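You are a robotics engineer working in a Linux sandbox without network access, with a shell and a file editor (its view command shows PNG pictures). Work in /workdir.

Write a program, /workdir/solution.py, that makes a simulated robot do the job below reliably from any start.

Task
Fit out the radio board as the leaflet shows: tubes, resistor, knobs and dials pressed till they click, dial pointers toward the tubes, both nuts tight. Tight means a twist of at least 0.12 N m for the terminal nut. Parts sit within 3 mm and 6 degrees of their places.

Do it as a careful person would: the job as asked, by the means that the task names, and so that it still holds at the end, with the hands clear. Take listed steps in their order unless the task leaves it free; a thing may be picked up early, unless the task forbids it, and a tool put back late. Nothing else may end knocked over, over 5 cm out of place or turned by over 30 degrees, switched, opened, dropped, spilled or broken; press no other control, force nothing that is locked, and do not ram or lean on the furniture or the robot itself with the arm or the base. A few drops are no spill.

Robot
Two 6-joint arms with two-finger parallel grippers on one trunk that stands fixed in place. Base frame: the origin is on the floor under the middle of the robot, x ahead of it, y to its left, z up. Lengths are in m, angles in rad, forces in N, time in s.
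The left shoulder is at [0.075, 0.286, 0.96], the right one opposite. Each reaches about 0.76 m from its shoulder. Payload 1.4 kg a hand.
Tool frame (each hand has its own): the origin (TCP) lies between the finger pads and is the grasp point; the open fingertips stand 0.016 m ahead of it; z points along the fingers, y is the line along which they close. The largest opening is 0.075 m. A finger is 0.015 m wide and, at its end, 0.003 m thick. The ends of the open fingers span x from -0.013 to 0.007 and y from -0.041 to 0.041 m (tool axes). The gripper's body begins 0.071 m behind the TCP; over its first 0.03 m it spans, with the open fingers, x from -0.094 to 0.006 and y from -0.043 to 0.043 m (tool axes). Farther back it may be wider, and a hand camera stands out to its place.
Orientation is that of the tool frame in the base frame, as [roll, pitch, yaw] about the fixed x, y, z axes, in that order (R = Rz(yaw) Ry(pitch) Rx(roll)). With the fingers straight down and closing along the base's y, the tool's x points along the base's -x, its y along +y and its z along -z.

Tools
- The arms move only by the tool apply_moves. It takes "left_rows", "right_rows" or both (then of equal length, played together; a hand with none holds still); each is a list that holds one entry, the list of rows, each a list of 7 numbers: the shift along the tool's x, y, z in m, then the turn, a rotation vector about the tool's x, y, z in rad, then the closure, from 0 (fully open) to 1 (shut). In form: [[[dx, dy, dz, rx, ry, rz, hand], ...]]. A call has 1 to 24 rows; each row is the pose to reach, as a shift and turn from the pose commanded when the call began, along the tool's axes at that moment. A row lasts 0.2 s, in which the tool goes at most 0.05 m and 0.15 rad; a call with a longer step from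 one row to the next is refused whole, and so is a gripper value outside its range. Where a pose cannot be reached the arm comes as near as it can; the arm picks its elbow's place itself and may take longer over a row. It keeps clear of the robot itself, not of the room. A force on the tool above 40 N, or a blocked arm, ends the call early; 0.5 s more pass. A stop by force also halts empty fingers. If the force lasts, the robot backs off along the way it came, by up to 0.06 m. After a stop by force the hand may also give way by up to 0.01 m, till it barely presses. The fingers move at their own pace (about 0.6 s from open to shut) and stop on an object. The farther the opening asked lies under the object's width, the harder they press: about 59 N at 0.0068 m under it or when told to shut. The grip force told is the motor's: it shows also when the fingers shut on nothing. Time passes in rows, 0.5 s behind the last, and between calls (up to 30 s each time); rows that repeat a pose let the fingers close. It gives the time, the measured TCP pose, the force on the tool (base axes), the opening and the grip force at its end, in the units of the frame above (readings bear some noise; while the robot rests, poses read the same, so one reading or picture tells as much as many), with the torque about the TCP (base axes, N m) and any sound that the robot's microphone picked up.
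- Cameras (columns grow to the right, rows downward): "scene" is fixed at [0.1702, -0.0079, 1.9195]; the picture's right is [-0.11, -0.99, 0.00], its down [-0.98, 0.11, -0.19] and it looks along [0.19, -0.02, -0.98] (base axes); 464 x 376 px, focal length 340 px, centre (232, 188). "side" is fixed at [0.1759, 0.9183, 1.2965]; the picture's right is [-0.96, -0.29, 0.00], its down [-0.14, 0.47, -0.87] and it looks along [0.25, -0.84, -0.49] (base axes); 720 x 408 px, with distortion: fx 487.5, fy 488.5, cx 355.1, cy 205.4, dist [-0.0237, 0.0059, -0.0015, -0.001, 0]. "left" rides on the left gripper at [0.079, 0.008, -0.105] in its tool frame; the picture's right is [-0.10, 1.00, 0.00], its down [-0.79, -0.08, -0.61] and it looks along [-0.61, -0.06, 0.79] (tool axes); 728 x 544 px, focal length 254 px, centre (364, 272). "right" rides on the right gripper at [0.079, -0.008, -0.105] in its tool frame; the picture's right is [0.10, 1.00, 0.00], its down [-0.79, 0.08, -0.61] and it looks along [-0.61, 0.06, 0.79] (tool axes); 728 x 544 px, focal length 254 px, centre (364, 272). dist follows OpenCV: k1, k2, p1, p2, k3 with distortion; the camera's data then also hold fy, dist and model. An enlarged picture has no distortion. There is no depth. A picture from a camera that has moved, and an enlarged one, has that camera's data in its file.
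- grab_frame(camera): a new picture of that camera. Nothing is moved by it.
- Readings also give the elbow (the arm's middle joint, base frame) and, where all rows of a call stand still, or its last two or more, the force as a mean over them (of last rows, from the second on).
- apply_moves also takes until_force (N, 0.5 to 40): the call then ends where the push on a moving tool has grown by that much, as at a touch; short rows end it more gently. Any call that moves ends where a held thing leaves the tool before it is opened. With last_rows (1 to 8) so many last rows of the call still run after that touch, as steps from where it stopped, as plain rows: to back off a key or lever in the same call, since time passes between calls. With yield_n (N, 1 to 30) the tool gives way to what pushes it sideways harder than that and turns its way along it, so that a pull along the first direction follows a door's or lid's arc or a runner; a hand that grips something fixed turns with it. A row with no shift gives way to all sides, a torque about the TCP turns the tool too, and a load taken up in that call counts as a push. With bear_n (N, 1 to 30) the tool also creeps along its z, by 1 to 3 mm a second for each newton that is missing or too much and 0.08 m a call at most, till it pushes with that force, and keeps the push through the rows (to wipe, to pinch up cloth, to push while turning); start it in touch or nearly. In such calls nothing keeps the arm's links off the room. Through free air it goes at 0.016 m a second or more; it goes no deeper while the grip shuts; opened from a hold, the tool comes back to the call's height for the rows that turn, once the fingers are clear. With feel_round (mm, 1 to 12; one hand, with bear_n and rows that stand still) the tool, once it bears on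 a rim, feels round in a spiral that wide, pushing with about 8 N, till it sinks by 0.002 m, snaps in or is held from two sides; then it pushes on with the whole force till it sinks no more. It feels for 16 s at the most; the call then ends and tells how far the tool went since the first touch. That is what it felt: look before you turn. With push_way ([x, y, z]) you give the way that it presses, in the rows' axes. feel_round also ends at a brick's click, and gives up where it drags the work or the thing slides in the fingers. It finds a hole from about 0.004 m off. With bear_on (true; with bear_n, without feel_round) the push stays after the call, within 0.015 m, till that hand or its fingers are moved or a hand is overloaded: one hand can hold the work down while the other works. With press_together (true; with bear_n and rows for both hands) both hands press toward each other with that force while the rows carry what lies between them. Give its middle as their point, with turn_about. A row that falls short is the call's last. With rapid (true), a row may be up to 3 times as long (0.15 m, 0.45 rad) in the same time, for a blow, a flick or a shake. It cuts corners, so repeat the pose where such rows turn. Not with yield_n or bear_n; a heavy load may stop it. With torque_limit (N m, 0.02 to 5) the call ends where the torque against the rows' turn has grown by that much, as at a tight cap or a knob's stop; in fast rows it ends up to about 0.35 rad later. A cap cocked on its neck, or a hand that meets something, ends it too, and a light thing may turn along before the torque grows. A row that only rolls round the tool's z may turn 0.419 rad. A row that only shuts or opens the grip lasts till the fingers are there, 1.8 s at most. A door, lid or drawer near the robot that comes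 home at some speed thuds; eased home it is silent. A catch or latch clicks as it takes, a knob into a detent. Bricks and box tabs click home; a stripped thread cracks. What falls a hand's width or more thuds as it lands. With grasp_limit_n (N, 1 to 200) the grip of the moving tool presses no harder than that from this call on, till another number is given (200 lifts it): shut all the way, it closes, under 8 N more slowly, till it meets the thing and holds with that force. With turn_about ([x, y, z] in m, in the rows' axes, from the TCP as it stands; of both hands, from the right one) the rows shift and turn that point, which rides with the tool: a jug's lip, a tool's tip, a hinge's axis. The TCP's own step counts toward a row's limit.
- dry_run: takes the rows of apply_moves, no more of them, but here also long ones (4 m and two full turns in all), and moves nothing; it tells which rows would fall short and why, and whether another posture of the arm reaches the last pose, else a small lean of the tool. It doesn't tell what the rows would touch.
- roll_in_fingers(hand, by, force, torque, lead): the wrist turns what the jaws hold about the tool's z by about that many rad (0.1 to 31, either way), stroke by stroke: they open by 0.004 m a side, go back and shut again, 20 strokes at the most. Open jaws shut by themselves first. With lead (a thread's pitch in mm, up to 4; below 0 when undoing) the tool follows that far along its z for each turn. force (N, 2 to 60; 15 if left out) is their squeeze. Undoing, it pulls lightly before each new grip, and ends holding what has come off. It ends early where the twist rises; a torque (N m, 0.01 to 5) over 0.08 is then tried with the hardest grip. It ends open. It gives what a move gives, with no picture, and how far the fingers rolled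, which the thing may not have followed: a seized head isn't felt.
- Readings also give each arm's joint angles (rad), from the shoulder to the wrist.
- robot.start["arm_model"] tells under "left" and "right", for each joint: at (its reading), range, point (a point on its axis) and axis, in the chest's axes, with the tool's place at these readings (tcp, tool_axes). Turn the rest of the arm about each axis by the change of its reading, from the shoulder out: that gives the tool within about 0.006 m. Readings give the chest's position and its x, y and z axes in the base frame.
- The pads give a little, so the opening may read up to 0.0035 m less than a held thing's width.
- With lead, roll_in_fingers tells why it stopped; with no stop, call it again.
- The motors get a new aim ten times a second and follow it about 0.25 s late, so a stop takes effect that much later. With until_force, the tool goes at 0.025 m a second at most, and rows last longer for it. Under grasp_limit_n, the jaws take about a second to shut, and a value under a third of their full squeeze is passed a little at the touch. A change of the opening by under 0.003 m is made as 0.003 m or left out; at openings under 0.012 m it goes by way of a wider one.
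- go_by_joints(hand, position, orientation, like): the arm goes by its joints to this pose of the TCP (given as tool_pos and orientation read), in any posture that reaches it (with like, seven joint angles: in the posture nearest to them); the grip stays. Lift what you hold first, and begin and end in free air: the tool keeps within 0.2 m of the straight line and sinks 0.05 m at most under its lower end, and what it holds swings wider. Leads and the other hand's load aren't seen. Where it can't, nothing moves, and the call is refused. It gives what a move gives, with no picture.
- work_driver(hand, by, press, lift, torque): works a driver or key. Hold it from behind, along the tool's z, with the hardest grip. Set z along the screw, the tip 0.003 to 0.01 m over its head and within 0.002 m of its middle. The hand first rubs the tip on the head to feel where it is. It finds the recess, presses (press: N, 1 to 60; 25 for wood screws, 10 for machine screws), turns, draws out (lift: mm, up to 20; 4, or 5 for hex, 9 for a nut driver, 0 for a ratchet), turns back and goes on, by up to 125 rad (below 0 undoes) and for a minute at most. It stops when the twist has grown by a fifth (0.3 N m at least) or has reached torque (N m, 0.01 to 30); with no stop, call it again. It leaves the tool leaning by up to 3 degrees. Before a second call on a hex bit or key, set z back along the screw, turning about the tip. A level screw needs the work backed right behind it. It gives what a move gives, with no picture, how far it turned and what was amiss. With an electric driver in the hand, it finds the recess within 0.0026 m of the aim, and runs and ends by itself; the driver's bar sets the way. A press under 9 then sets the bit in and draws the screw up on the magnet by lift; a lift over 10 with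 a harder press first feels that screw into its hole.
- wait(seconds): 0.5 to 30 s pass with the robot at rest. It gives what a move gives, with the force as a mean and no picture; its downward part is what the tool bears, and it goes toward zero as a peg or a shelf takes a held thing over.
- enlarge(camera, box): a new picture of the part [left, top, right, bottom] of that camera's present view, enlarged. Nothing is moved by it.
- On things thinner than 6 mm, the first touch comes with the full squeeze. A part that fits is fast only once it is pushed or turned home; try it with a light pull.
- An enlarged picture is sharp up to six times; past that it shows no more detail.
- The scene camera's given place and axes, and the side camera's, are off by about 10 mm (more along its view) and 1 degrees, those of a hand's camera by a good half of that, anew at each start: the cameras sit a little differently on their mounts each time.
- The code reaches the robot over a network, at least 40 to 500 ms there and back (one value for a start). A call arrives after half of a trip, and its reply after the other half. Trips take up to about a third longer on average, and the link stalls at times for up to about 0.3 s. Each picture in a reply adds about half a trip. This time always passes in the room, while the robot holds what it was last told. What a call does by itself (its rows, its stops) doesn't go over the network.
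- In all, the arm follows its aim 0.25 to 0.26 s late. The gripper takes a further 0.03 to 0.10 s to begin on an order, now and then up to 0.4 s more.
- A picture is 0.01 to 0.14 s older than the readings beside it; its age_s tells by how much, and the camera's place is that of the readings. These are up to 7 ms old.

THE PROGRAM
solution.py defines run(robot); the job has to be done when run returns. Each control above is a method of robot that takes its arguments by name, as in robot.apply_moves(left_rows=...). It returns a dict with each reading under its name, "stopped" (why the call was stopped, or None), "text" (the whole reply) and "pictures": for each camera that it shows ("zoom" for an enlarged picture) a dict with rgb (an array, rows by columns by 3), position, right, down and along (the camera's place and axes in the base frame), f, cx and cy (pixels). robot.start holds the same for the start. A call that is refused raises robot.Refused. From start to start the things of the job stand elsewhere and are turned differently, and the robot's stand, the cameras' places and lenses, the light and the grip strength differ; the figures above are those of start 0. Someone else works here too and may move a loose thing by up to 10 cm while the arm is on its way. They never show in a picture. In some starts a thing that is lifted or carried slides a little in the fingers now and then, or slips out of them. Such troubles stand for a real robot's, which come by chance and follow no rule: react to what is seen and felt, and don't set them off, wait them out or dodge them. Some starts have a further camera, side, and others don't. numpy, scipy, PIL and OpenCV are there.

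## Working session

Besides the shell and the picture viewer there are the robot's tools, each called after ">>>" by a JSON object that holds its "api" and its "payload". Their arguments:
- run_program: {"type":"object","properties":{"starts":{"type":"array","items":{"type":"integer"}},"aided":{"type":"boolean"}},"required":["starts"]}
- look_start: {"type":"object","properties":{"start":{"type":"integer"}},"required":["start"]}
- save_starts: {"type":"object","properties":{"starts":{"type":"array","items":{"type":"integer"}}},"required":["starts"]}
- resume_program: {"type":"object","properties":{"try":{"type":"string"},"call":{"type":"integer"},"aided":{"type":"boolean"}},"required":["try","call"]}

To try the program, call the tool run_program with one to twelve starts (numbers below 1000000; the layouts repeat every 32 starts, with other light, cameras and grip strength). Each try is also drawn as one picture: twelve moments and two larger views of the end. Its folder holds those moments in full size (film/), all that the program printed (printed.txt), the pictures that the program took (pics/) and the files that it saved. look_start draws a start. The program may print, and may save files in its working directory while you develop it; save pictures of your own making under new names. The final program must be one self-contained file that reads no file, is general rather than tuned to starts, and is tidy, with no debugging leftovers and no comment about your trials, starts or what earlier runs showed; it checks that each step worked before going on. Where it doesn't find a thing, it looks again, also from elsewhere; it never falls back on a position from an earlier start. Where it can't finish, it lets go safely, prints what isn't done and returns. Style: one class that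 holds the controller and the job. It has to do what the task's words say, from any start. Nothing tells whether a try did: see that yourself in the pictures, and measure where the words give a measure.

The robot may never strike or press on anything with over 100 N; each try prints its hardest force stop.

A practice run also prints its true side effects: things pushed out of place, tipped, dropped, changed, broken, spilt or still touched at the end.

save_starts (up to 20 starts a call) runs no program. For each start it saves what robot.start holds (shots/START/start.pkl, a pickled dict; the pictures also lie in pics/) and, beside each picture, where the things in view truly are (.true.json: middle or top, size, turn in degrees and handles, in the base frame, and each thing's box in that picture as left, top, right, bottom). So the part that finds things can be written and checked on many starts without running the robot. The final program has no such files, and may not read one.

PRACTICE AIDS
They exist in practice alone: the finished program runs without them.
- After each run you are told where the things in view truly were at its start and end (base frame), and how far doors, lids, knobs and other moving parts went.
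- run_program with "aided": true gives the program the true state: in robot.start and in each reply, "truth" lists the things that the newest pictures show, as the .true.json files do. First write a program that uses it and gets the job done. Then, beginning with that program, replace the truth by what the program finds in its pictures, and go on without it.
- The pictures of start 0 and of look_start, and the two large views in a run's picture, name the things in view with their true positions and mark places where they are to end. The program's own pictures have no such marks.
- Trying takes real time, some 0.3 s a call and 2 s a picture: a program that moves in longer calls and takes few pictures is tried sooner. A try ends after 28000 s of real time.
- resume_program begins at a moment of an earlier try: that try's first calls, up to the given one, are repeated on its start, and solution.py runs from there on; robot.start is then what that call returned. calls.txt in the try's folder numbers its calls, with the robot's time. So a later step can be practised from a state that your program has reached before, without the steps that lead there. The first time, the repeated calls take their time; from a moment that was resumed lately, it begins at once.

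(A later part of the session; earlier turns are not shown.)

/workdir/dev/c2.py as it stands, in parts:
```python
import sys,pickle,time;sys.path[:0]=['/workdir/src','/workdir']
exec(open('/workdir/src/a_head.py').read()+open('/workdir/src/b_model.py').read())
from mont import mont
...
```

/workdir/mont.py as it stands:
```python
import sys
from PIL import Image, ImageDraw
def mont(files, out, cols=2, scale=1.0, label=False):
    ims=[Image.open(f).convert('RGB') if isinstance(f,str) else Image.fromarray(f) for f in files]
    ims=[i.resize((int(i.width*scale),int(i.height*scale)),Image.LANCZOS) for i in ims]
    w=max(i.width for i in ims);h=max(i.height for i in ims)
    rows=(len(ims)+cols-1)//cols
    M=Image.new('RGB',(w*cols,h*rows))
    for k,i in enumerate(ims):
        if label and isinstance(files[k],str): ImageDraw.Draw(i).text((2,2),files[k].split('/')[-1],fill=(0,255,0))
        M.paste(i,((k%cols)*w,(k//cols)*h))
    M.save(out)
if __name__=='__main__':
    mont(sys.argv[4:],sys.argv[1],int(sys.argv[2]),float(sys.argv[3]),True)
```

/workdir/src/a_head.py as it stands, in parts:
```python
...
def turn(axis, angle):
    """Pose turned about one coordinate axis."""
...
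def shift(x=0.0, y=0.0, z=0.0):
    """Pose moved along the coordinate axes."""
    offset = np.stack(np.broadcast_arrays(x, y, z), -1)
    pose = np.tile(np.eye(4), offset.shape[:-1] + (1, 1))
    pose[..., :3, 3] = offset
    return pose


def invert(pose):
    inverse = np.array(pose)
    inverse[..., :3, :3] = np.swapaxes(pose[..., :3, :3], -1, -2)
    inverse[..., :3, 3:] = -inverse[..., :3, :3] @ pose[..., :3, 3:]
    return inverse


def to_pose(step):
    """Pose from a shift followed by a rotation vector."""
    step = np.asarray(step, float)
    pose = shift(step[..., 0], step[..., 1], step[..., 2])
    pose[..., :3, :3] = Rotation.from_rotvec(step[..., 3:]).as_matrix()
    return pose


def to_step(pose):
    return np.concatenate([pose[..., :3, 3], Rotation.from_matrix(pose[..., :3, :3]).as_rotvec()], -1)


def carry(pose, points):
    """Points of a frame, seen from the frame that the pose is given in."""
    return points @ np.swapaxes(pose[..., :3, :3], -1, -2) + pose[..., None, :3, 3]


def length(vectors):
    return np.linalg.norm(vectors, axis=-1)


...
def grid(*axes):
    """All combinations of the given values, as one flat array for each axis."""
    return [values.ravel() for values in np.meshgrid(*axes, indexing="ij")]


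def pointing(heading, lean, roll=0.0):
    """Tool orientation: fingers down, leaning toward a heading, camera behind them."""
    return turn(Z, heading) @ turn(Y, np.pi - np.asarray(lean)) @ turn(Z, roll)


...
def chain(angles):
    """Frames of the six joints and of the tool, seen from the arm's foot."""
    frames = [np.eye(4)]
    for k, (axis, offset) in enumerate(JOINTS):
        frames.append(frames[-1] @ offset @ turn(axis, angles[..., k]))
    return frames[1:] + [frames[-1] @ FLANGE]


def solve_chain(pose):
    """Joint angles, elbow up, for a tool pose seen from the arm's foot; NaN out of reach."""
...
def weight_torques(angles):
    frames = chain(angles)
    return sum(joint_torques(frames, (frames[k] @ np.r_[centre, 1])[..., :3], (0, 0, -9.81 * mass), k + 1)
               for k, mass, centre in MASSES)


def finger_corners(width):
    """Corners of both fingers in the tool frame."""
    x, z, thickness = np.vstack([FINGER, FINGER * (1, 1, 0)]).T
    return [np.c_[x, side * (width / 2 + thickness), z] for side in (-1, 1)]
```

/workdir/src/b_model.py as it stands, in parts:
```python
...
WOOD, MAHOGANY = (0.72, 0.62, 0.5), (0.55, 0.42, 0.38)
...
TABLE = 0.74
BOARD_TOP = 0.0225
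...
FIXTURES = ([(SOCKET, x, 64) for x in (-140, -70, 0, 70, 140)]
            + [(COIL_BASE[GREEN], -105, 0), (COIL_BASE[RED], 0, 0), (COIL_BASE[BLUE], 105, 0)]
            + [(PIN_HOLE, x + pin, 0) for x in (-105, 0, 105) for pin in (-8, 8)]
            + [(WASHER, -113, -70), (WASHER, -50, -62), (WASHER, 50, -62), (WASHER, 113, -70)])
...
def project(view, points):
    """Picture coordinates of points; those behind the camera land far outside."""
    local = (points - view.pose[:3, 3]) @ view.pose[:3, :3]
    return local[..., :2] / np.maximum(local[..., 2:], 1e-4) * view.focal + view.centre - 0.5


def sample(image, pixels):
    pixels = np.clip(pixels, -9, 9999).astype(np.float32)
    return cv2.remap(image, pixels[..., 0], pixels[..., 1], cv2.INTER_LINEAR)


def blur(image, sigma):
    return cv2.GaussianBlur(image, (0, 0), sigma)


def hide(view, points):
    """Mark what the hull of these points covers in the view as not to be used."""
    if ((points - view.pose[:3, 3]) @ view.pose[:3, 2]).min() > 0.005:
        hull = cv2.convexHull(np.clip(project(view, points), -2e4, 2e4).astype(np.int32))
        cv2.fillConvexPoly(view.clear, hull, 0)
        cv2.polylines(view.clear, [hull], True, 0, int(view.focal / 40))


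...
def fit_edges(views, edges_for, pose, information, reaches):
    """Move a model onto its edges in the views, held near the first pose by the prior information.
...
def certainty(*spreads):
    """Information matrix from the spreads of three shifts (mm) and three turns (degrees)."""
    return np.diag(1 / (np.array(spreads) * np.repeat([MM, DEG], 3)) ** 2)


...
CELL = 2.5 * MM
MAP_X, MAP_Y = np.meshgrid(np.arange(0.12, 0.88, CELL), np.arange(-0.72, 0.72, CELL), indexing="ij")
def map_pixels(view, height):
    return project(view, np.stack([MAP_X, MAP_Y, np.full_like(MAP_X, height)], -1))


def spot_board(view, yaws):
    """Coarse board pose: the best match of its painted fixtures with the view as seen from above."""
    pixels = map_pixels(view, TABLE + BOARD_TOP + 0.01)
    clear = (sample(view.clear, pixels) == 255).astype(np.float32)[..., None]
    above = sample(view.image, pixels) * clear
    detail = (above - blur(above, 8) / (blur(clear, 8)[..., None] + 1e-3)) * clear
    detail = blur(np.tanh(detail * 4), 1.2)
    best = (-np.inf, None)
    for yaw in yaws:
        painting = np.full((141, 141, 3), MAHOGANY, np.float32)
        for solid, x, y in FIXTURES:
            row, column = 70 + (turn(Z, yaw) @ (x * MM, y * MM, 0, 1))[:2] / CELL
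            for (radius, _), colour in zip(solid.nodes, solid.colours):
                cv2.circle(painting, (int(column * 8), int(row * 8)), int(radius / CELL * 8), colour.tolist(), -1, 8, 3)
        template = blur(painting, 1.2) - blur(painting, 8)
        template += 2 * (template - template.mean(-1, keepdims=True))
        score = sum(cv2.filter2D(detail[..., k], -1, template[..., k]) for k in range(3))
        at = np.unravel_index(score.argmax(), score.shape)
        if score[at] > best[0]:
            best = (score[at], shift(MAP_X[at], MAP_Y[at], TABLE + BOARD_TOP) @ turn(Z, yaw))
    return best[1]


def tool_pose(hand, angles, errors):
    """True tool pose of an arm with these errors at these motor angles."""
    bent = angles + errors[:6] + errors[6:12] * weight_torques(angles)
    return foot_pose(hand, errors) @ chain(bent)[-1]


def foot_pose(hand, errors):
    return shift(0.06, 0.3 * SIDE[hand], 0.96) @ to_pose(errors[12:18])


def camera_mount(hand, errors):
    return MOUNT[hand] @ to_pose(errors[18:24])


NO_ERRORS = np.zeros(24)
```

```bash
cd /workdir/src; python - <<'E'
import re
s=open('b_model.py').read()
old=s[s.index('def spot_board'):s.index('def tool_pose')]
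new='''def spot_board(view):
    """Likely board poses, best first: where its painted fixtures match the view as seen from above."""
    pixels = map_pixels(view, TABLE + BOARD_TOP + 0.01)
    clear = (sample(view.clear, pixels) == 255).astype(np.float32)[..., None]
    above = sample(view.image, pixels) * clear
    detail = blur((above - blur(above, 8) / (blur(clear, 8)[..., None] + 1e-3)) * clear, 1.2)
    energy = np.sqrt(blur((detail ** 2).sum(-1), 25) + 1e-3)
    matches = []
    for yaw in np.arange(0, 360, 4) * DEG:
        painting = np.full((141, 141, 3), MAHOGANY, np.float32)
        for solid, x, y in FIXTURES:
            row, column = 70 + (turn(Z, yaw) @ (x * MM, y * MM, 0, 1))[:2] / CELL
            for (radius, _), colour in zip(solid.nodes, solid.colours):
                cv2.circle(painting, (int(column * 8), int(row * 8)), int(radius / CELL * 8), colour.tolist(), -1, 8, 3)
        template = blur(painting, 1.2) - blur(painting, 8)
        template += 3 * (template - template.mean(-1, keepdims=True))
        score = sum(cv2.filter2D(detail[..., k], -1, template[..., k]) for k in range(3)) / energy
        at = np.unravel_index(score.argmax(), score.shape)
        matches.append((score[at], shift(MAP_X[at], MAP_Y[at], TABLE + BOARD_TOP) @ turn(Z, yaw)))
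    return [pose for _, pose in sorted(matches, key=lambda match: -match[0])[:6]]


def search_board(view, guesses):
    """Fit the board from rough guesses, shaking them a little until one fit is convincing."""
    shakes = np.random.default_rng(0).normal(size=(8, 6)) * np.repeat([4 * MM, 2.5 * DEG], 3) * (1, 1, 2, 1, 1, 0.3)
    best = None
    for shake in [np.zeros(6), *shakes]:
        for guess in guesses:
            fit = fit_edges([view], board_edges, guess @ to_pose(shake), certainty(15, 15, 15, 3, 3, 3),
                            (9, 7, 5, 4, 3, 2, 1.5, 1))
            if best is None or fit.count > best.count:
                best = fit
            if best.share > 0.48 and best.count > 60:
                return best
    return best if best.share > 0.38 and best.count > 60 else None


'''
s=s.replace(old,new)
s+='''

def block(pose, half_x, half_y, bottom, top, radius=0.0):
    """Obstacle: an upright box in the pose's frame, widened by a radius; a cylinder where the box is thin."""
    return invert(pose @ shift(z=(bottom + top) / 2)), np.array([half_x, half_y, (top - bottom) / 2]), radius


def distance_to(obstacles, points):
    nearest = points[..., 2] - TABLE
    low, high = points.reshape(-1, 3).min(0), points.reshape(-1, 3).max(0)
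    for inverse, half, radius in obstacles:
        centre = invert(inverse)[:3, 3]
        if length(centre - np.clip(centre, low, high)) < length(half) + radius + 0.07:
            beyond = abs(points @ inverse[:3, :3].T + inverse[:3, 3]) - half
            x, y, z = beyond[..., 0], beyond[..., 1], beyond[..., 2]
            side = np.hypot(np.maximum(x, 0), np.maximum(y, 0)) + np.minimum(np.maximum(x, y), 0) - radius
            outside = np.hypot(np.maximum(side, 0), np.maximum(z, 0))
            nearest = np.minimum(nearest, outside + np.minimum(np.maximum(side, z), 0))
    return nearest


# Balls that cover a finger (x, z, radius) and the rest of the hand (x, y, z, radius).
FINGER_BALLS = np.array([
    (4.5, 14.5, 1.6), (-5.5, 14.5, 1.6), (4, 8, 2.2), (-12, 7, 2.2), (3, 0, 3), (-7, 0, 3), (-19, 0, 3), (2, -9, 4),
    (-12, -11, 4), (-28, -9, 4), (1, -20, 5.5), (-19, -23, 6), (-38, -19, 5), (-1, -33, 8), (-30, -36, 8),
    (-52, -31, 6), (-4, -51, 11), (-25, -52, 11), (-48, -50, 11), (-70, -48, 10), (-91, -55, 10)]) * MM
HAND_BALLS = np.array(
    [(x, y, -75, 18) for x in (-80, -44, -8) for y in (-32, 0, 32)] + [(-44, 0, z, 34) for z in (-105, -135, -166)]
    + [(-84, 0, -100, 18), (0, 0, -113, 12), (28, 0, -114, 12), (56, 0, -115, 14), (88, 0, -117, 23)]) * MM
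LINK_BALLS = {3: np.array([(0, 0, 0, 42), (-55, 0, 74, 38), (-55, 0, 35, 32)]) * MM,
              2: np.array([(-60, 0, 185, 34), (-60, 0, 125, 34)]) * MM}


def hand_balls(width):
    x, z, radius = FINGER_BALLS.T
    return np.vstack([np.c_[x, side * (width / 2 + radius), z, radius] for side in (-1, 1)] + [HAND_BALLS])
'''
open('b_model.py','w').write(s)
E
cat > c_control.py <<'E'


class Failed(Exception):
    """A step did not work out."""


class RadioBuilder:
    """Controller of both arms and the job they do."""

    def __init__(self, robot):
        self.robot = robot
        self.reply = robot.start
        self.random = np.random.default_rng(0)
        self.arms = {hand: SimpleNamespace(
            errors=NO_ERRORS, target=self.reading(hand), aim=None, sense=np.zeros(6), reading_bias=np.zeros(6),
            width=OPENING, held=None, grasp=None) for hand in SIDE}
        self.sightings = []
        self.board_history = []
        self.parts = []

    # Kinematics

    @property
    def board(self):
        x, y, yaw = self.board_history[-1]
        return shift(x, y, TABLE + BOARD_TOP) @ turn(Z, yaw)

    def reading(self, hand):
        q, mirror = self.reply[hand + "_joint angles"], -SIDE[hand]
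        return np.array([mirror * q[0], q[1], q[3], q[4], mirror * (q[5] - np.pi / 2), mirror * q[6]])

    def angles(self, hand):
        return self.reading(hand) + self.arms[hand].reading_bias

    def tool(self, hand, angles=None):
        return tool_pose(hand, self.angles(hand) if angles is None else angles, self.arms[hand].errors)

    def solve(self, hand, pose):
        """Motor angles that truly bring the tool to the pose; NaN where it is out of reach."""
        errors = self.arms[hand].errors
        angles = solve_chain(invert(foot_pose(hand, errors)) @ pose) - errors[:6]
        angles = angles - errors[6:12] * weight_torques(angles)
        return np.where(((angles > LOWEST) & (angles < HIGHEST)).all(-1)[..., None], angles, np.nan)

    # Motion

    def reset_aim(self, hand):
        """Give the arm a known command again; rows are relative to it."""
        arm = self.arms[hand]
        pose = tool_pose(hand, arm.target, NO_ERRORS)
        self.reply = self.robot.go_by_joints(hand=hand, position=pose[:3, 3].tolist(),
                                             orientation=Rotation.from_matrix(pose[:3, :3]).as_euler("xyz").tolist())
        arm.aim, arm.sense = arm.target, np.zeros(6)

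    def play(self, hand, path, speed=1.0, width=None, push=None, **options):
        """Follow motor angles, leading each joint by its friction; push is the force on the work at the end."""
        arm = self.arms[hand]
        arm.width = arm.width if width is None else width
        if arm.aim is None:
            self.reset_aim(hand)
        aims = []
        for target in path:
            arm.sense = np.clip(arm.sense + (target - arm.target) / (0.1 * DEG), -1, 1)
            arm.target = target
            aims.append(target + FRICTION_LAG * arm.sense)
        if push is not None:
            aims = aims + np.linspace(0, 1, len(aims) + 1)[1:, None] * push / STIFFNESS
        rows = [arm.aim]
        for aim in aims:
            step = to_step(invert(chain(rows[-1])[-1]) @ chain(aim)[-1])
            sweep = max(length(step[:3]) / 0.04, length(step[3:]) / 0.12, abs(aim - rows[-1]).max() / 0.12)
            rows += list(np.linspace(rows[-1], aim, int(sweep / speed) + 2)[1:])
        for first in range(1, len(rows), 24):
            steps = to_step(invert(chain(arm.aim)[-1]) @ chain(np.array(rows[first:first + 24]))[-1])
            closure = np.full(len(steps), np.clip(1 - arm.width / OPENING, 0, 1))
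            self.reply = self.robot.apply_moves(**{hand + "_rows": [np.c_[steps, closure].tolist()]}, **options)
            arm.aim = rows[first + len(steps) - 1]
            if self.reply["stopped"]:
                arm.aim = arm.target = self.angles(hand)
                raise Failed("the arm stopped: " + str(self.reply["stopped"]))

    def line(self, hand, start, end, spacing=8 * MM):
        """Motor angles along a straight move of the tool."""
        step = to_step(invert(start) @ end)
        count = int(max(length(step[:3]) / spacing, length(step[3:]) / 0.1)) + 1
        path = self.solve(hand, start @ to_pose(np.linspace(0, 1, count + 1)[1:, None] * step))
        if np.isnan(path).any():
            raise Failed("the way leads out of reach")
        return path

    # Looking

    def camera(self, hand, angles=None):
        return self.tool(hand, angles) @ camera_mount(hand, self.arms[hand].errors)

    def look(self, hand, points=None, box=None):
        """A view from a hand's camera, enlarged to just hold the given points."""
        arm, lens = self.arms[hand], self.robot.start["pictures"][hand]
        size = np.array(lens["rgb"].shape[1::-1])
        if points is not None:
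            whole = SimpleNamespace(pose=self.camera(hand), focal=lens["f"], centre=np.array([lens["cx"], lens["cy"]]))
            pixels = np.clip(project(whole, points), 0, size)
            span = size * np.clip((np.ptp(pixels, axis=0) / size).max(), 1 / 6, 1)
            corner = np.clip((pixels.min(0) + pixels.max(0) - span) / 2, 0, size - span)
            box = np.r_[corner, corner + span]
        if box is None:
            picture = self.robot.grab_frame(camera=hand)["pictures"][hand]
        else:
            picture = self.robot.enlarge(camera=hand, box=np.round(box, 2).tolist())["pictures"]["zoom"]
        told = shift(*picture["position"])
        told[:3, :3] = Rotation.from_matrix(np.array([picture[key] for key in ("right", "down", "along")]).T).as_matrix()
        angles = solve_chain(invert(foot_pose(hand, NO_ERRORS)) @ told @ invert(MOUNT[hand]))
        angles = self.angles(hand) if np.isnan(angles).any() else angles
        view = SimpleNamespace(hand=hand, angles=angles, pose=self.camera(hand, angles), focal=picture["f"],
                               centre=np.array([picture["cx"], picture["cy"]]),
                               image=np.sqrt(picture["rgb"].astype(np.float32) / 255 + 0.01),
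                               clear=np.zeros(picture["rgb"].shape[:2], np.uint8))
        view.clear[3:-3, 3:-3] = 255
        for corners in finger_corners(self.reply[hand + "_width"]) + [BODY]:
            hide(view, carry(self.tool(hand, angles), corners))
        return view

    # Calibration

    def remember_board(self, view, fit):
        """Keep a sighting of the board, weighed by what its edges tell and by the joints' play."""
        nudged = self.camera(view.hand, view.angles + np.eye(6) * 0.08 * DEG)
        play = to_step(invert(fit.pose) @ view.pose @ invert(nudged) @ fit.pose)
        spread = (np.linalg.inv(fit.information + certainty(50, 50, 50, 20, 20, 20)) + play.T @ play
                  + np.linalg.inv(certainty(0.2, 0.2, 0.2, 0.04, 0.04, 0.04)))
        self.sightings.append((view.hand, view.angles, invert(fit.pose) @ view.pose,
                               np.linalg.inv(np.linalg.cholesky(spread)), len(self.board_history) - 1))

    def calibrate(self):
        """Fit both arms' errors and the board's places to all sightings."""
        groups = {hand: [np.array(column) for column in zip(*[s[1:] for s in self.sightings if s[0] == hand])]
                  for hand in SIDE}

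        def misfit(values):
            scaled, places = values[:48].reshape(2, 24), values[48:].reshape(-1, 3)
            boards = shift(places[:, 0], places[:, 1], TABLE + BOARD_TOP) @ turn(Z, places[:, 2])
            misses = [scaled.ravel()]
            for hand, errors in zip(SIDE, scaled * ARM_SPREAD):
                if groups[hand]:
                    angles, seen, weight, place = groups[hand]
                    cameras = tool_pose(hand, angles, errors) @ camera_mount(hand, errors)
                    misses.append((weight @ to_step(seen @ invert(cameras) @ boards[place])[..., None]).ravel())
            return np.concatenate(misses)

        guess = np.concatenate([arm.errors / ARM_SPREAD for arm in self.arms.values()] + self.board_history)
        values = least_squares(misfit, guess, loss="soft_l1", f_scale=2.5, x_scale="jac", ftol=1e-4).x
        for arm, scaled in zip(self.arms.values(), values[:48].reshape(2, 24)):
            arm.errors = scaled * ARM_SPREAD
        self.board_history = list(values[48:].reshape(-1, 3))
E
cat > ../dev/tap.py <<'E'


import pickle, time, os, sys
np.set_printoptions(precision=2, suppress=True, linewidth=200)
def S(T): return to_step(T) / np.repeat([MM, DEG], 3)
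class Tap:
    def __init__(s, robot):
        s._r = robot; s.start = robot.start; s.Refused = robot.Refused; s.n = 0; s.log = []; s.truth = robot.start.get('truth')
    def __getattr__(s, name):
        def call(**kw):
            s.n += 1
            r = getattr(s._r, name)(**kw)
            s.log.append(dict(n=s.n, name=name, kw=kw, reply={k: v for k, v in r.items() if k != 'pictures'},
                              pics={k: {a: b for a, b in p.items() if a != 'rgb'} for k, p in (r.get('pictures') or {}).items()}))
            if r.get('truth'): s.truth = r['truth']
            return r
        return call
E
cat > ../dev/x1.py <<'E'
def run(robot):
    tap = Tap(robot); b = RadioBuilder(tap); views = []
    def go(h, T):
        a = b.solve(h, T)
        if np.isnan(a).any(): print('unreachable', h, S(T)); return False
        b.play(h, [a], width=0.0); return True
    def park(h): go(h, shift(.2, .5 * SIDE[h], .99) @ pointing(.9 * SIDE[h], 0))
    def look(h, tag, **kw):
        v = b.look(h, **kw); views.append(dict(n=tap.n, tag=tag, hand=h, angles=v.angles, read=b.reading(h), target=b.arms[h].target)); return v
    FIX = np.array([(x, y, 10) for _, x, y in FIXTURES]) * MM
    try:
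        for h in SIDE: park(h)
        for h in SIDE:
            s = SIDE[h]
            go(h, shift(.40, .02 * s, .99) @ pointing(-.1 * s, -.05))
            v = look(h, 'first', box=[80, 0, 648, 424])
            f = search_board(v, spot_board(v))
            print(h, 'first', S(f.pose), f.share, f.count)
            if not b.board_history: b.board_history.append(np.r_[f.pose[:2, 3], np.arctan2(f.pose[1, 0], f.pose[0, 0])])
            b.remember_board(v, f); b.calibrate()
            n = 4000; r = b.random.uniform
            P = shift(b.board[0, 3] + r(-.2, .08, n), b.board[1, 3] + r(-.25, .25, n), r(.9, .99, n))
            T = P @ pointing(np.arctan2(P[:, 1, 3] - .3 * s, P[:, 0, 3] - .06) + r(-1.2, 1.2, n), r(-.1, .9, n), r(-1.8, 1.8, n))
            A = b.solve(h, T); ok = ~np.isnan(A).any(1) & (P[:, 0, 3] > .27)
            L = carry(invert(T @ MOUNT[h]), carry(b.board, FIX)); uv = L[..., :2] / L[..., 2:]
            ok &= (((abs(uv[..., 0]) < 1.3) & (uv[..., 1] > -1) & (uv[..., 1] < np.minimum(.35, abs(uv[..., 0]) * 2 - .2)) & (L[..., 2] > 0) & (length(L) < .33)).mean(1) > .7)
            ok &= carry(T, hand_balls(0)[:, :3])[..., 2].min(1) > .875
            A = A[ok]; seen = [v.angles]; chosen = []
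            for k in range(7):
                d = length((A[:, None] - np.array(seen)) * [2, 1.5, 1, 1, 1, .7]).min(1)
                a = A[np.argmax(np.where(d < (1.0 if k == 0 else 9), d, 0))]; seen.append(a); chosen.append(a)
            for a in chosen:
                b.play(h, [a]); v = look(h, 'cal', points=carry(b.board, np.array(grid((-.17, .17), (-.09, .09), (0,))).T))
                f = search_board(v, [b.board]) or search_board(v, spot_board(v))
                if f is None: print('lost'); continue
                c = invert(b.board) @ f.pose; t = b.tool(h, v.angles)
                print(h, S(invert(t) @ f.pose @ invert(b.board) @ t), round(f.share, 2), round(f.count))
                b.remember_board(v, f); b.calibrate()
            for az, rad, lean in ((-35, .5, .15), (-35, .28, 0), (5, .28, 0), (0, .5, .15), (22, .5, .15), (45, .5, .15), (45, .28, 0)):
                az = az * DEG * s
                if go(h, shift(.06 + rad * np.cos(az), .3 * s + rad * np.sin(az), .99) @ pointing(az, lean)):
                    look(h, 'survey', box=[110, 0, 618, 380])
            park(h)
        tap.grab_frame(camera='scene')
        print('board', b.board_history)
        for h in SIDE:
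            e = b.arms[h].errors; print(h, e[:12] / DEG, e[12:] / np.repeat([MM, DEG, MM, DEG], 3))
    finally:
        pickle.dump(dict(log=tap.log, views=views, arms=b.arms, board=b.board_history, sightings=b.sightings), open('log.pkl', 'wb'))
E
cat > ../mk.sh <<'E'
#!/bin/bash
cd /workdir; cat src/[a-y]_*.py dev/tap.py "dev/$1.py" > solution.py; python -m py_compile solution.py
E
chmod +x ../mk.sh; ../mk.sh x1
```

```text
(no output)
```

>>> {"api": "run_program", "payload": {"starts": [0]}}

```text
start 0: the program crashed; ended at 9 s after 5 calls; force stops 0; side effects: none; picture: runs/010_start0/film.png
truly, at the start (base frame, m): radio board middle [0.435, -0.05, 0.762], turned -90.0 degrees; green coil middle [0.608, -0.25, 0.768], turned -116.0 degrees; red coil middle [0.596, -0.031, 0.768], turned 5.0 degrees; blue coil middle [0.399, -0.43, 0.768], turned -20.0 degrees; copper shield can middle [0.334, 0.409, 0.773], turned -88.0 degrees; copper shield can middle [0.39, 0.277, 0.773], turned -152.0 degrees; silvered amplifier tube middle [0.594, 0.052, 0.758], turned -160.0 degrees; silvered amplifier tube middle [0.3, 0.214, 0.758], turned -92.0 degrees; silvered amplifier tube middle [0.46, 0.475, 0.758], turned 54.0 degrees; amber detector tube middle [0.666, 0.358, 0.758], turned 30.0 degrees; silvered amplifier tube middle [0.262, 0.037, 0.758], turned -97.0 degrees; tuning dial middle [0.605, -0.143, 0.752], turned 125.0 degrees; tuning dial middle [0.413, -0.508, 0.752], turned 104.0 degrees; rheostat knob middle [0.67, -0.329, 0.75], turned -115.0 degrees; rheostat knob middle [0.29, -0.475, 0.75], turned -32.0 degrees; terminal nut middle [0.725, -0.327, 0.746], turned -146.0 degrees
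truly, at the end (base frame, m): radio board middle [0.435, -0.05, 0.762], turned -90.0 degrees; green coil middle [0.608, -0.25, 0.768], turned -116.0 degrees; red coil middle [0.596, -0.031, 0.768], turned 5.0 degrees; blue coil middle [0.399, -0.43, 0.768], turned -20.0 degrees; copper shield can middle [0.334, 0.409, 0.773], turned -88.0 degrees; copper shield can middle [0.39, 0.277, 0.773], turned -152.0 degrees; silvered amplifier tube middle [0.594, 0.052, 0.758], turned -160.0 degrees; silvered amplifier tube middle [0.3, 0.214, 0.758], turned -92.0 degrees; silvered amplifier tube middle [0.46, 0.475, 0.758], turned 54.0 degrees; amber detector tube middle [0.666, 0.358, 0.758], turned 30.0 degrees; silvered amplifier tube middle [0.262, 0.037, 0.758], turned -97.0 degrees; tuning dial middle [0.605, -0.143, 0.752], turned 125.0 degrees; tuning dial middle [0.413, -0.508, 0.752], turned 104.0 degrees; rheostat knob middle [0.67, -0.329, 0.75], turned -115.0 degrees; rheostat knob middle [0.29, -0.475, 0.75], turned -32.0 degrees; terminal nut middle [0.725, -0.327, 0.746], turned -146.0 degrees
unreachable left [ 400.     20.    990.     -8.85 -176.92   -0.22]
Traceback (most recent call last):
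  File "solution.py", line 602, in run
    print(h, 'first', S(f.pose), f.share, f.count)
                        ^^^^^^
AttributeError: 'NoneType' object has no attribute 'pose'
```

```bash
cd /workdir; cat > dev/lib.py <<'E'
import sys,glob,pickle,time,json
sys.path[:0]=['/workdir']
for _f in sorted(glob.glob('/workdir/src/[a-y]_*.py')): exec(compile(open(_f).read(),_f,'exec'))
exec(open('/workdir/dev/tap.py').read())
from mont import mont
E
python - <<'E'
exec(open('dev/lib.py').read())
F=foot_pose('left',NO_ERRORS)
for x,y,z,hd,ln in((.40,.02,.99,-.1,-.05),(.40,.05,.98,-.1,0.),(.40,.05,.98,-.1,.08),(.38,.05,.98,-.1,.05)): print(solve_chain(invert(F)@shift(x,y,z)@pointing(hd,ln)))
for r,z,ln in((.5,.99,.15),(.5,.98,.25),(.28,.99,0),(.28,.98,0),(.28,.98,.1)): print(r,z,ln,solve_chain(shift(r,0,z-.96)@pointing(0,ln)))
E
```

```text
[-0.63   nan   nan   nan  0.03 -0.53]
[-0.59  0.91  0.51  1.73 -0.   -0.49]
[-0.6   0.76  0.77  1.55 -0.04 -0.5 ]
[-0.62  0.69  0.89  1.52 -0.02 -0.52]
0.5 0.99 0.15 [ 0. nan nan nan -0.  0.]
0.5 0.98 0.25 [ 0. nan nan nan -0.  0.]
0.28 0.99 0 [ 0.    0.2   1.57  1.38 -0.    0.  ]
0.28 0.98 0 [ 0.    0.2   1.61  1.34 -0.    0.  ]
0.28 0.98 0.1 [ 0.    0.1   1.7   1.23 -0.    0.  ]
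```

```bash
cd /workdir; python - <<'E'
exec(open('dev/lib.py').read())
F=foot_pose('left',NO_ERRORS)
for x,y,z,hd,ln in((.36,.06,.98,-.2,.15),(.36,.08,.98,-.2,.1)): print(solve_chain(invert(F)@shift(x,y,z)@pointing(hd,ln)))
for r,z,ln in((.5,.98,.45),(.48,.98,.4),(.27,.98,0),(.38,.98,0.1)): print(r,z,ln,solve_chain(shift(r,0,z-.96)@pointing(0,ln)))
s=open('dev/x1.py').read()
s=s.replace("shift(.40, .02 * s, .99) @ pointing(-.1 * s, -.05)","shift(.36, .08 * s, .98) @ pointing(-.2 * s, .12)")
s=s.replace("((-35, .5, .15), (-35, .28, 0), (5, .28, 0), (0, .5, .15), (22, .5, .15), (45, .5, .15), (45, .28, 0))","((-55, .38, .12), (-32, .48, .4), (-20, .27, 0), (-3, .38, .12), (0, .48, .4), (30, .48, .4), (40, .27, 0))").replace("rad * np.sin(az), .99)","rad * np.sin(az), .98)")
open('dev/x1.py','w').write(s)
E
./mk.sh x1
```

```text
[-0.65  0.47  1.22  1.31 -0.07 -0.45]
[-0.6   0.47  1.23  1.35 -0.04 -0.4 ]
0.5 0.98 0.45 [ 0.    0.69  0.91  1.09 -0.    0.  ]
0.48 0.98 0.4 [ 0.    0.65  0.97  1.12 -0.    0.  ]
0.27 0.98 0 [ 0.    0.16  1.65  1.33 -0.    0.  ]
0.38 0.98 0.1 [ 0.    0.51  1.16  1.36 -0.    0.  ]
```

>>> {"api": "run_program", "payload": {"starts": [0]}}

```text
start 0: the program crashed; ended at 148 s after 68 calls; force stops 0; side effects: none; picture: runs/011_start0/film.png
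truly, at the start (base frame, m): radio board middle [0.435, -0.05, 0.762], turned -90.0 degrees; green coil middle [0.608, -0.25, 0.768], turned -116.0 degrees; red coil middle [0.596, -0.031, 0.768], turned 5.0 degrees; blue coil middle [0.399, -0.43, 0.768], turned -20.0 degrees; copper shield can middle [0.334, 0.409, 0.773], turned -88.0 degrees; copper shield can middle [0.39, 0.277, 0.773], turned -152.0 degrees; silvered amplifier tube middle [0.594, 0.052, 0.758], turned -160.0 degrees; silvered amplifier tube middle [0.3, 0.214, 0.758], turned -92.0 degrees; silvered amplifier tube middle [0.46, 0.475, 0.758], turned 54.0 degrees; amber detector tube middle [0.666, 0.358, 0.758], turned 30.0 degrees; silvered amplifier tube middle [0.262, 0.037, 0.758], turned -97.0 degrees; tuning dial middle [0.605, -0.143, 0.752], turned 125.0 degrees; tuning dial middle [0.413, -0.508, 0.752], turned 104.0 degrees; rheostat knob middle [0.67, -0.329, 0.75], turned -115.0 degrees; rheostat knob middle [0.29, -0.475, 0.75], turned -32.0 degrees; terminal nut middle [0.725, -0.327, 0.746], turned -146.0 degrees
truly, at the end (base frame, m): radio board middle [0.435, -0.05, 0.762], turned -90.0 degrees; green coil middle [0.608, -0.25, 0.768], turned -116.0 degrees; red coil middle [0.596, -0.031, 0.768], turned 5.0 degrees; blue coil middle [0.399, -0.43, 0.768], turned -20.0 degrees; copper shield can middle [0.334, 0.409, 0.773], turned -88.0 degrees; copper shield can middle [0.39, 0.277, 0.773], turned -152.0 degrees; silvered amplifier tube middle [0.594, 0.052, 0.758], turned -160.0 degrees; silvered amplifier tube middle [0.3, 0.214, 0.758], turned -92.0 degrees; silvered amplifier tube middle [0.46, 0.475, 0.758], turned 54.0 degrees; amber detector tube middle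 [0.666, 0.358, 0.758], turned 30.0 degrees; silvered amplifier tube middle [0.262, 0.037, 0.758], turned -97.0 degrees; tuning dial middle [0.605, -0.143, 0.752], turned 125.0 degrees; tuning dial middle [0.413, -0.508, 0.752], turned 104.0 degrees; rheostat knob middle [0.67, -0.329, 0.75], turned -115.0 degrees; rheostat knob middle [0.29, -0.475, 0.75], turned -32.0 degrees; terminal nut middle [0.725, -0.327, 0.746], turned -146.0 degrees
left first [455.56 -55.68 764.76  -0.91  -1.2  -85.26] 0.5834395112585389 328.47644483855737
left [16.87  1.82 -3.9   0.58  0.15 -0.12] 0.74 400
left [ -5.02 -10.28  -2.73  -1.64   0.35   0.29] 0.69 359
left [-1.72 -1.42 -0.53  0.12 -0.56  0.13] 0.66 400
left [-2.14 -0.44  0.35 -0.23 -0.38  0.12] 0.78 384
left [-0.29 -0.58 -0.75 -0.13 -0.28  0.05] 0.71 422
left [-0.44 -0.01 -0.87 -0.   -0.16 -0.01] 0.77 463
left [-3.54  1.4  -1.09 -0.33 -0.04  0.11] 0.78 456
right first [424.3  -37.85 768.8    0.65   1.83 -86.64] 0.7676510384583811 449.84350853661135
right [ 0.23  4.88  1.32  0.12 -0.57  0.07] 0.83 478
right [ 5.    5.07 -3.23  0.29  0.06 -0.21] 0.8 418
right [-0.32 -1.38 -1.44  0.12 -0.26 -0.28] 0.81 270
right [ 0.53 -0.32 -0.86 -0.03  0.02  0.13] 0.84 435
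right [-1.18 -0.6  -2.07 -0.14 -0.02  0.2 ] 0.82 402
right [ 0.87  0.01 -0.18  0.24  0.32 -0.15] 0.81 321
right [ 1.57  0.41 -0.09 -0.01 -0.04 -0.08] 0.79 464
Traceback (most recent call last):
  File "solution.py", line 625, in run
    if go(h, shift(.06 + rad * np.cos(az), .3 * s + rad * np.sin(az), .98) @ pointing(az, lean)):
       ~~^^^^^^^^^^^^^^^^^^^^^^^^^^^^^^^^^^^^^^^^^^^^^^^^^^^^^^^^^^^^^^^^^^^^^^^^^^^^^^^^^^^^^^^
  File "solution.py", line 590, in go
    b.play(h, [a], width=0.0); return True
    ~~~~~~^^^^^^^^^^^^^^^^^^^
  File "solution.py", line 493, in play
    raise Failed("the arm stopped: " + str(self.reply["stopped"]))
<run_path>.Failed: the arm stopped: stopped in row 4 (right hand): the arm was blocked; the commanded pose is now the measured one
```

View /workdir/runs/011_start0/film.png

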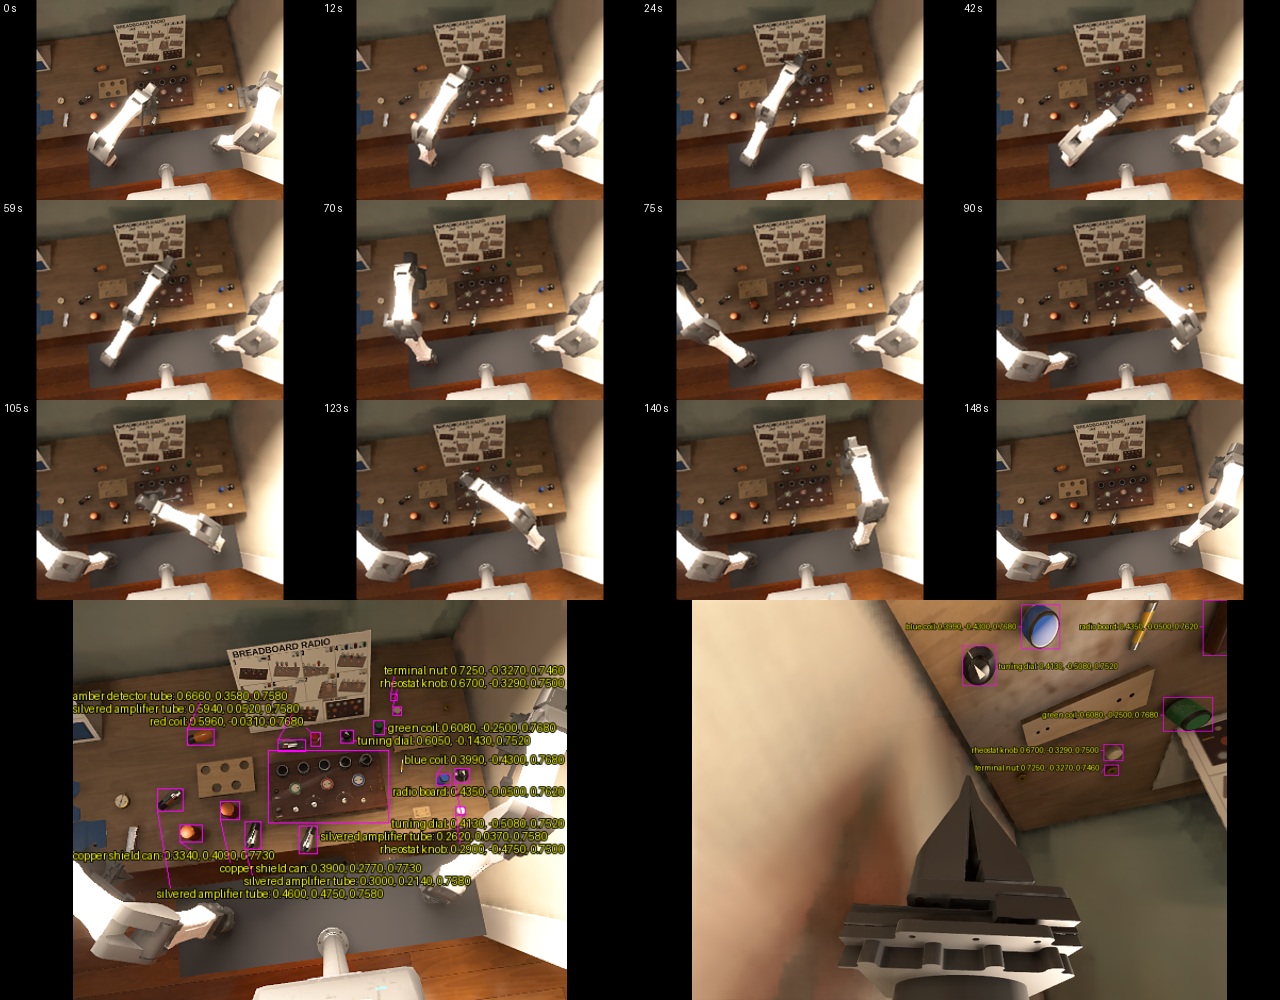

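```bash
cd /workdir; tail -5 runs/011_start0/calls.txt; python - <<'E'
exec(open('dev/lib.py').read())
D=pickle.load(open('runs/011_start0/log.pkl','rb'))
print(D['log'][-1]['reply']['text'])
for v in D['views']: print(v['n'],v['tag'],v['hand'],(v['angles']-v['read'])/DEG,(v['angles']-v['target'])/DEG)
mont([glob.glob(f"runs/011_start0/pics/{v['n']:03d}_*.png")[0] for v in D['views'] if v['tag']!='cal'],'tmp/m1.png',3,.8)
E
```

```text
64 142.1 s apply_moves
65 142.5 s enlarge
66 145.1 s apply_moves
67 145.6 s enlarge
68 147.5 s apply_moves
time_s: 147.5
left_tool_pos: [0.2077, 0.5034, 0.9938]
left_orientation: [3.117, 0.029, -2.159]
left_wrist_force: [0.6, -1.2, -1.0]
left_ft_torque: [0.01, 0.02, 0.0]
left_width: 0.0
left_gripper_force: 43.5
left_joint angles: [-0.934, 0.063, 0.0, 1.7, 1.349, 1.595, 0.047]
left_elbow: [0.0819, 0.3299, 1.2231]
right_tool_pos: [0.405, -0.5272, 0.9817]
right_orientation: [3.14, 0.263, 2.616]
right_wrist_force: [0.3, 0.2, -0.9]
right_ft_torque: [0.01, 0.03, -0.03]
right_width: 0.0
right_gripper_force: 43.2
right_joint angles: [-0.583, 0.483, 0.0, 1.203, 1.192, 1.553, -0.056]
right_elbow: [0.1791, -0.3792, 1.194]
right joints allow a turn about the tool's z of: [2.094, -2.094]
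the right forearm leant on something, up to 12 N
chest position: [-0.0001, -0.0001, 0.9599]
chest axes: [[1.0, 0.0, 0.0], [0.0, 1.0, 0.0], [0.0, 0.0, 1.0]]
stops so far: 1
stopped in row 4 (right hand): the arm was blocked; the commanded pose is now the measured one
6 first left [ 0.11 -0.2   0.25 -0.08  0.08  0.06] [-0.09 -0.46  0.79 -0.67  0.1   0.16]
8 cal left [ 0.18 -0.37  0.56 -0.31  0.08  0.13] [-0.06 -0.41  0.51 -0.13 -0.33 -0.07]
11 cal left [ 0.11 -0.25  0.77 -0.3   0.05 -0.06] [0.08 0.25 0.15 0.08 0.11 0.19]
14 cal left [ 0.11 -0.18  0.37 -0.16 -0.03  0.14] [ 0.16 -0.18  0.53 -0.4   0.14  0.4 ]
17 cal left [ 0.1  -0.12  0.2  -0.17  0.   -0.01] [0.1  0.08 0.02 0.12 0.18 0.06]
19 cal left [0.26 0.02 0.23 0.01 0.12 0.21] [ 0.25 -0.04  0.36  0.19  0.11  0.31]
21 cal left [ 0.13 -0.04  0.09  0.01  0.06  0.17] [ 0.09 -0.49  0.97 -0.62 -0.1  -0.22]
23 cal left [ 0.02 -0.76  1.22 -0.73  0.07  0.04] [ 0.06  0.03  0.21 -0.1   0.22 -0.06]
25 survey left [ 0.07 -0.2   0.06 -0.1  -0.05  0.15] [ 0.05 -0.4  -0.12  0.14 -0.26  0.08]
27 survey left [ 0.01 -0.33  0.33 -0.31 -0.22  0.06] [ 0.27  0.71 -1.35  0.36 -0.19  0.12]
29 survey left [ 0.11 -0.03  0.1  -0.03 -0.07  0.2 ] [ 0.02  0.12 -0.38  0.45 -0.02  0.22]
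31 survey left [ 0.13 -0.07  0.   -0.    0.04  0.1 ] [ 0.13 -0.41  0.35  0.04 -0.13 -0.14]
33 survey left [ 0.14 -0.12  0.04 -0.12  0.02  0.08] [ 0.03  0.26 -0.45 -0.24 -0.15 -0.14]
35 survey left [ 0.11  0.08 -0.08  0.01  0.14  0.09] [ 0.36  0.31 -0.95  0.28  0.02  0.16]
37 survey left [ 0.16  0.14 -0.13 -0.04 -0.03  0.17] [ 0.39 -0.04  0.03  0.25 -0.16  0.13]
40 first right [-0.24  0.01  0.06 -0.05 -0.1  -0.23] [-0.32 -0.25  0.31 -0.35  0.   -0.44]
42 cal right [-0.35 -0.05  0.14 -0.12 -0.1  -0.15] [-0.13 -0.22  0.27 -0.09 -0.08 -0.03]
44 cal right [-0.37 -0.01  0.15 -0.16 -0.25 -0.26] [-0.22  0.    0.33 -0.3   0.04 -0.03]
46 cal right [-0.14  0.08 -0.02  0.02  0.04 -0.18] [-0.08  0.27 -0.5   0.19 -0.07  0.03]
48 cal right [-0.12 -0.03  0.25 -0.23 -0.07 -0.16] [-0.11  0.12  0.28 -0.17  0.15  0.02]
50 cal right [-0.2   0.44 -0.94  0.58 -0.06 -0.31] [-0.02  0.47 -0.15  0.21  0.13  0.09]
52 cal right [-0.51  0.02  0.15 -0.2  -0.05 -0.49] [-0.33  0.04 -0.02  0.01  0.1  -0.1 ]
55 cal right [ 0.07 -0.    0.06 -0.19  0.02 -0.18] [-0.    0.15 -0.07 -0.07  0.19 -0.15]
57 survey right [-0.14 -0.09  0.21 -0.16  0.1  -0.24] [-0.3  -0.23  0.76 -0.34  0.01 -0.26]
59 survey right [-0.29  0.11 -0.06  0.05 -0.16 -0.22] [-0.31  0.27 -0.42 -0.06  0.12 -0.1 ]
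61 survey right [-0.26  0.17 -0.19  0.15  0.07 -0.21] [ 0.06  0.58 -0.84  0.47  0.17 -0.13]
63 survey right [-0.37  0.17 -0.37  0.03 -0.14 -0.2 ] [-0.44  0.26 -0.34  0.13  0.28 -0.11]
65 survey right [-0.11  0.52 -0.82  0.22 -0.   -0.15] [-0.22  0.23 -0.23  0.12 -0.03 -0.1 ]
67 survey right [-0.06  0.44 -0.58  0.2   0.05 -0.01] [ 0.21  0.13 -0.52 -0.07 -0.29 -0.09]Traceback (most recent call last):
  File "<stdin>", line 5, in <module>
IndexError: list index out of range
```

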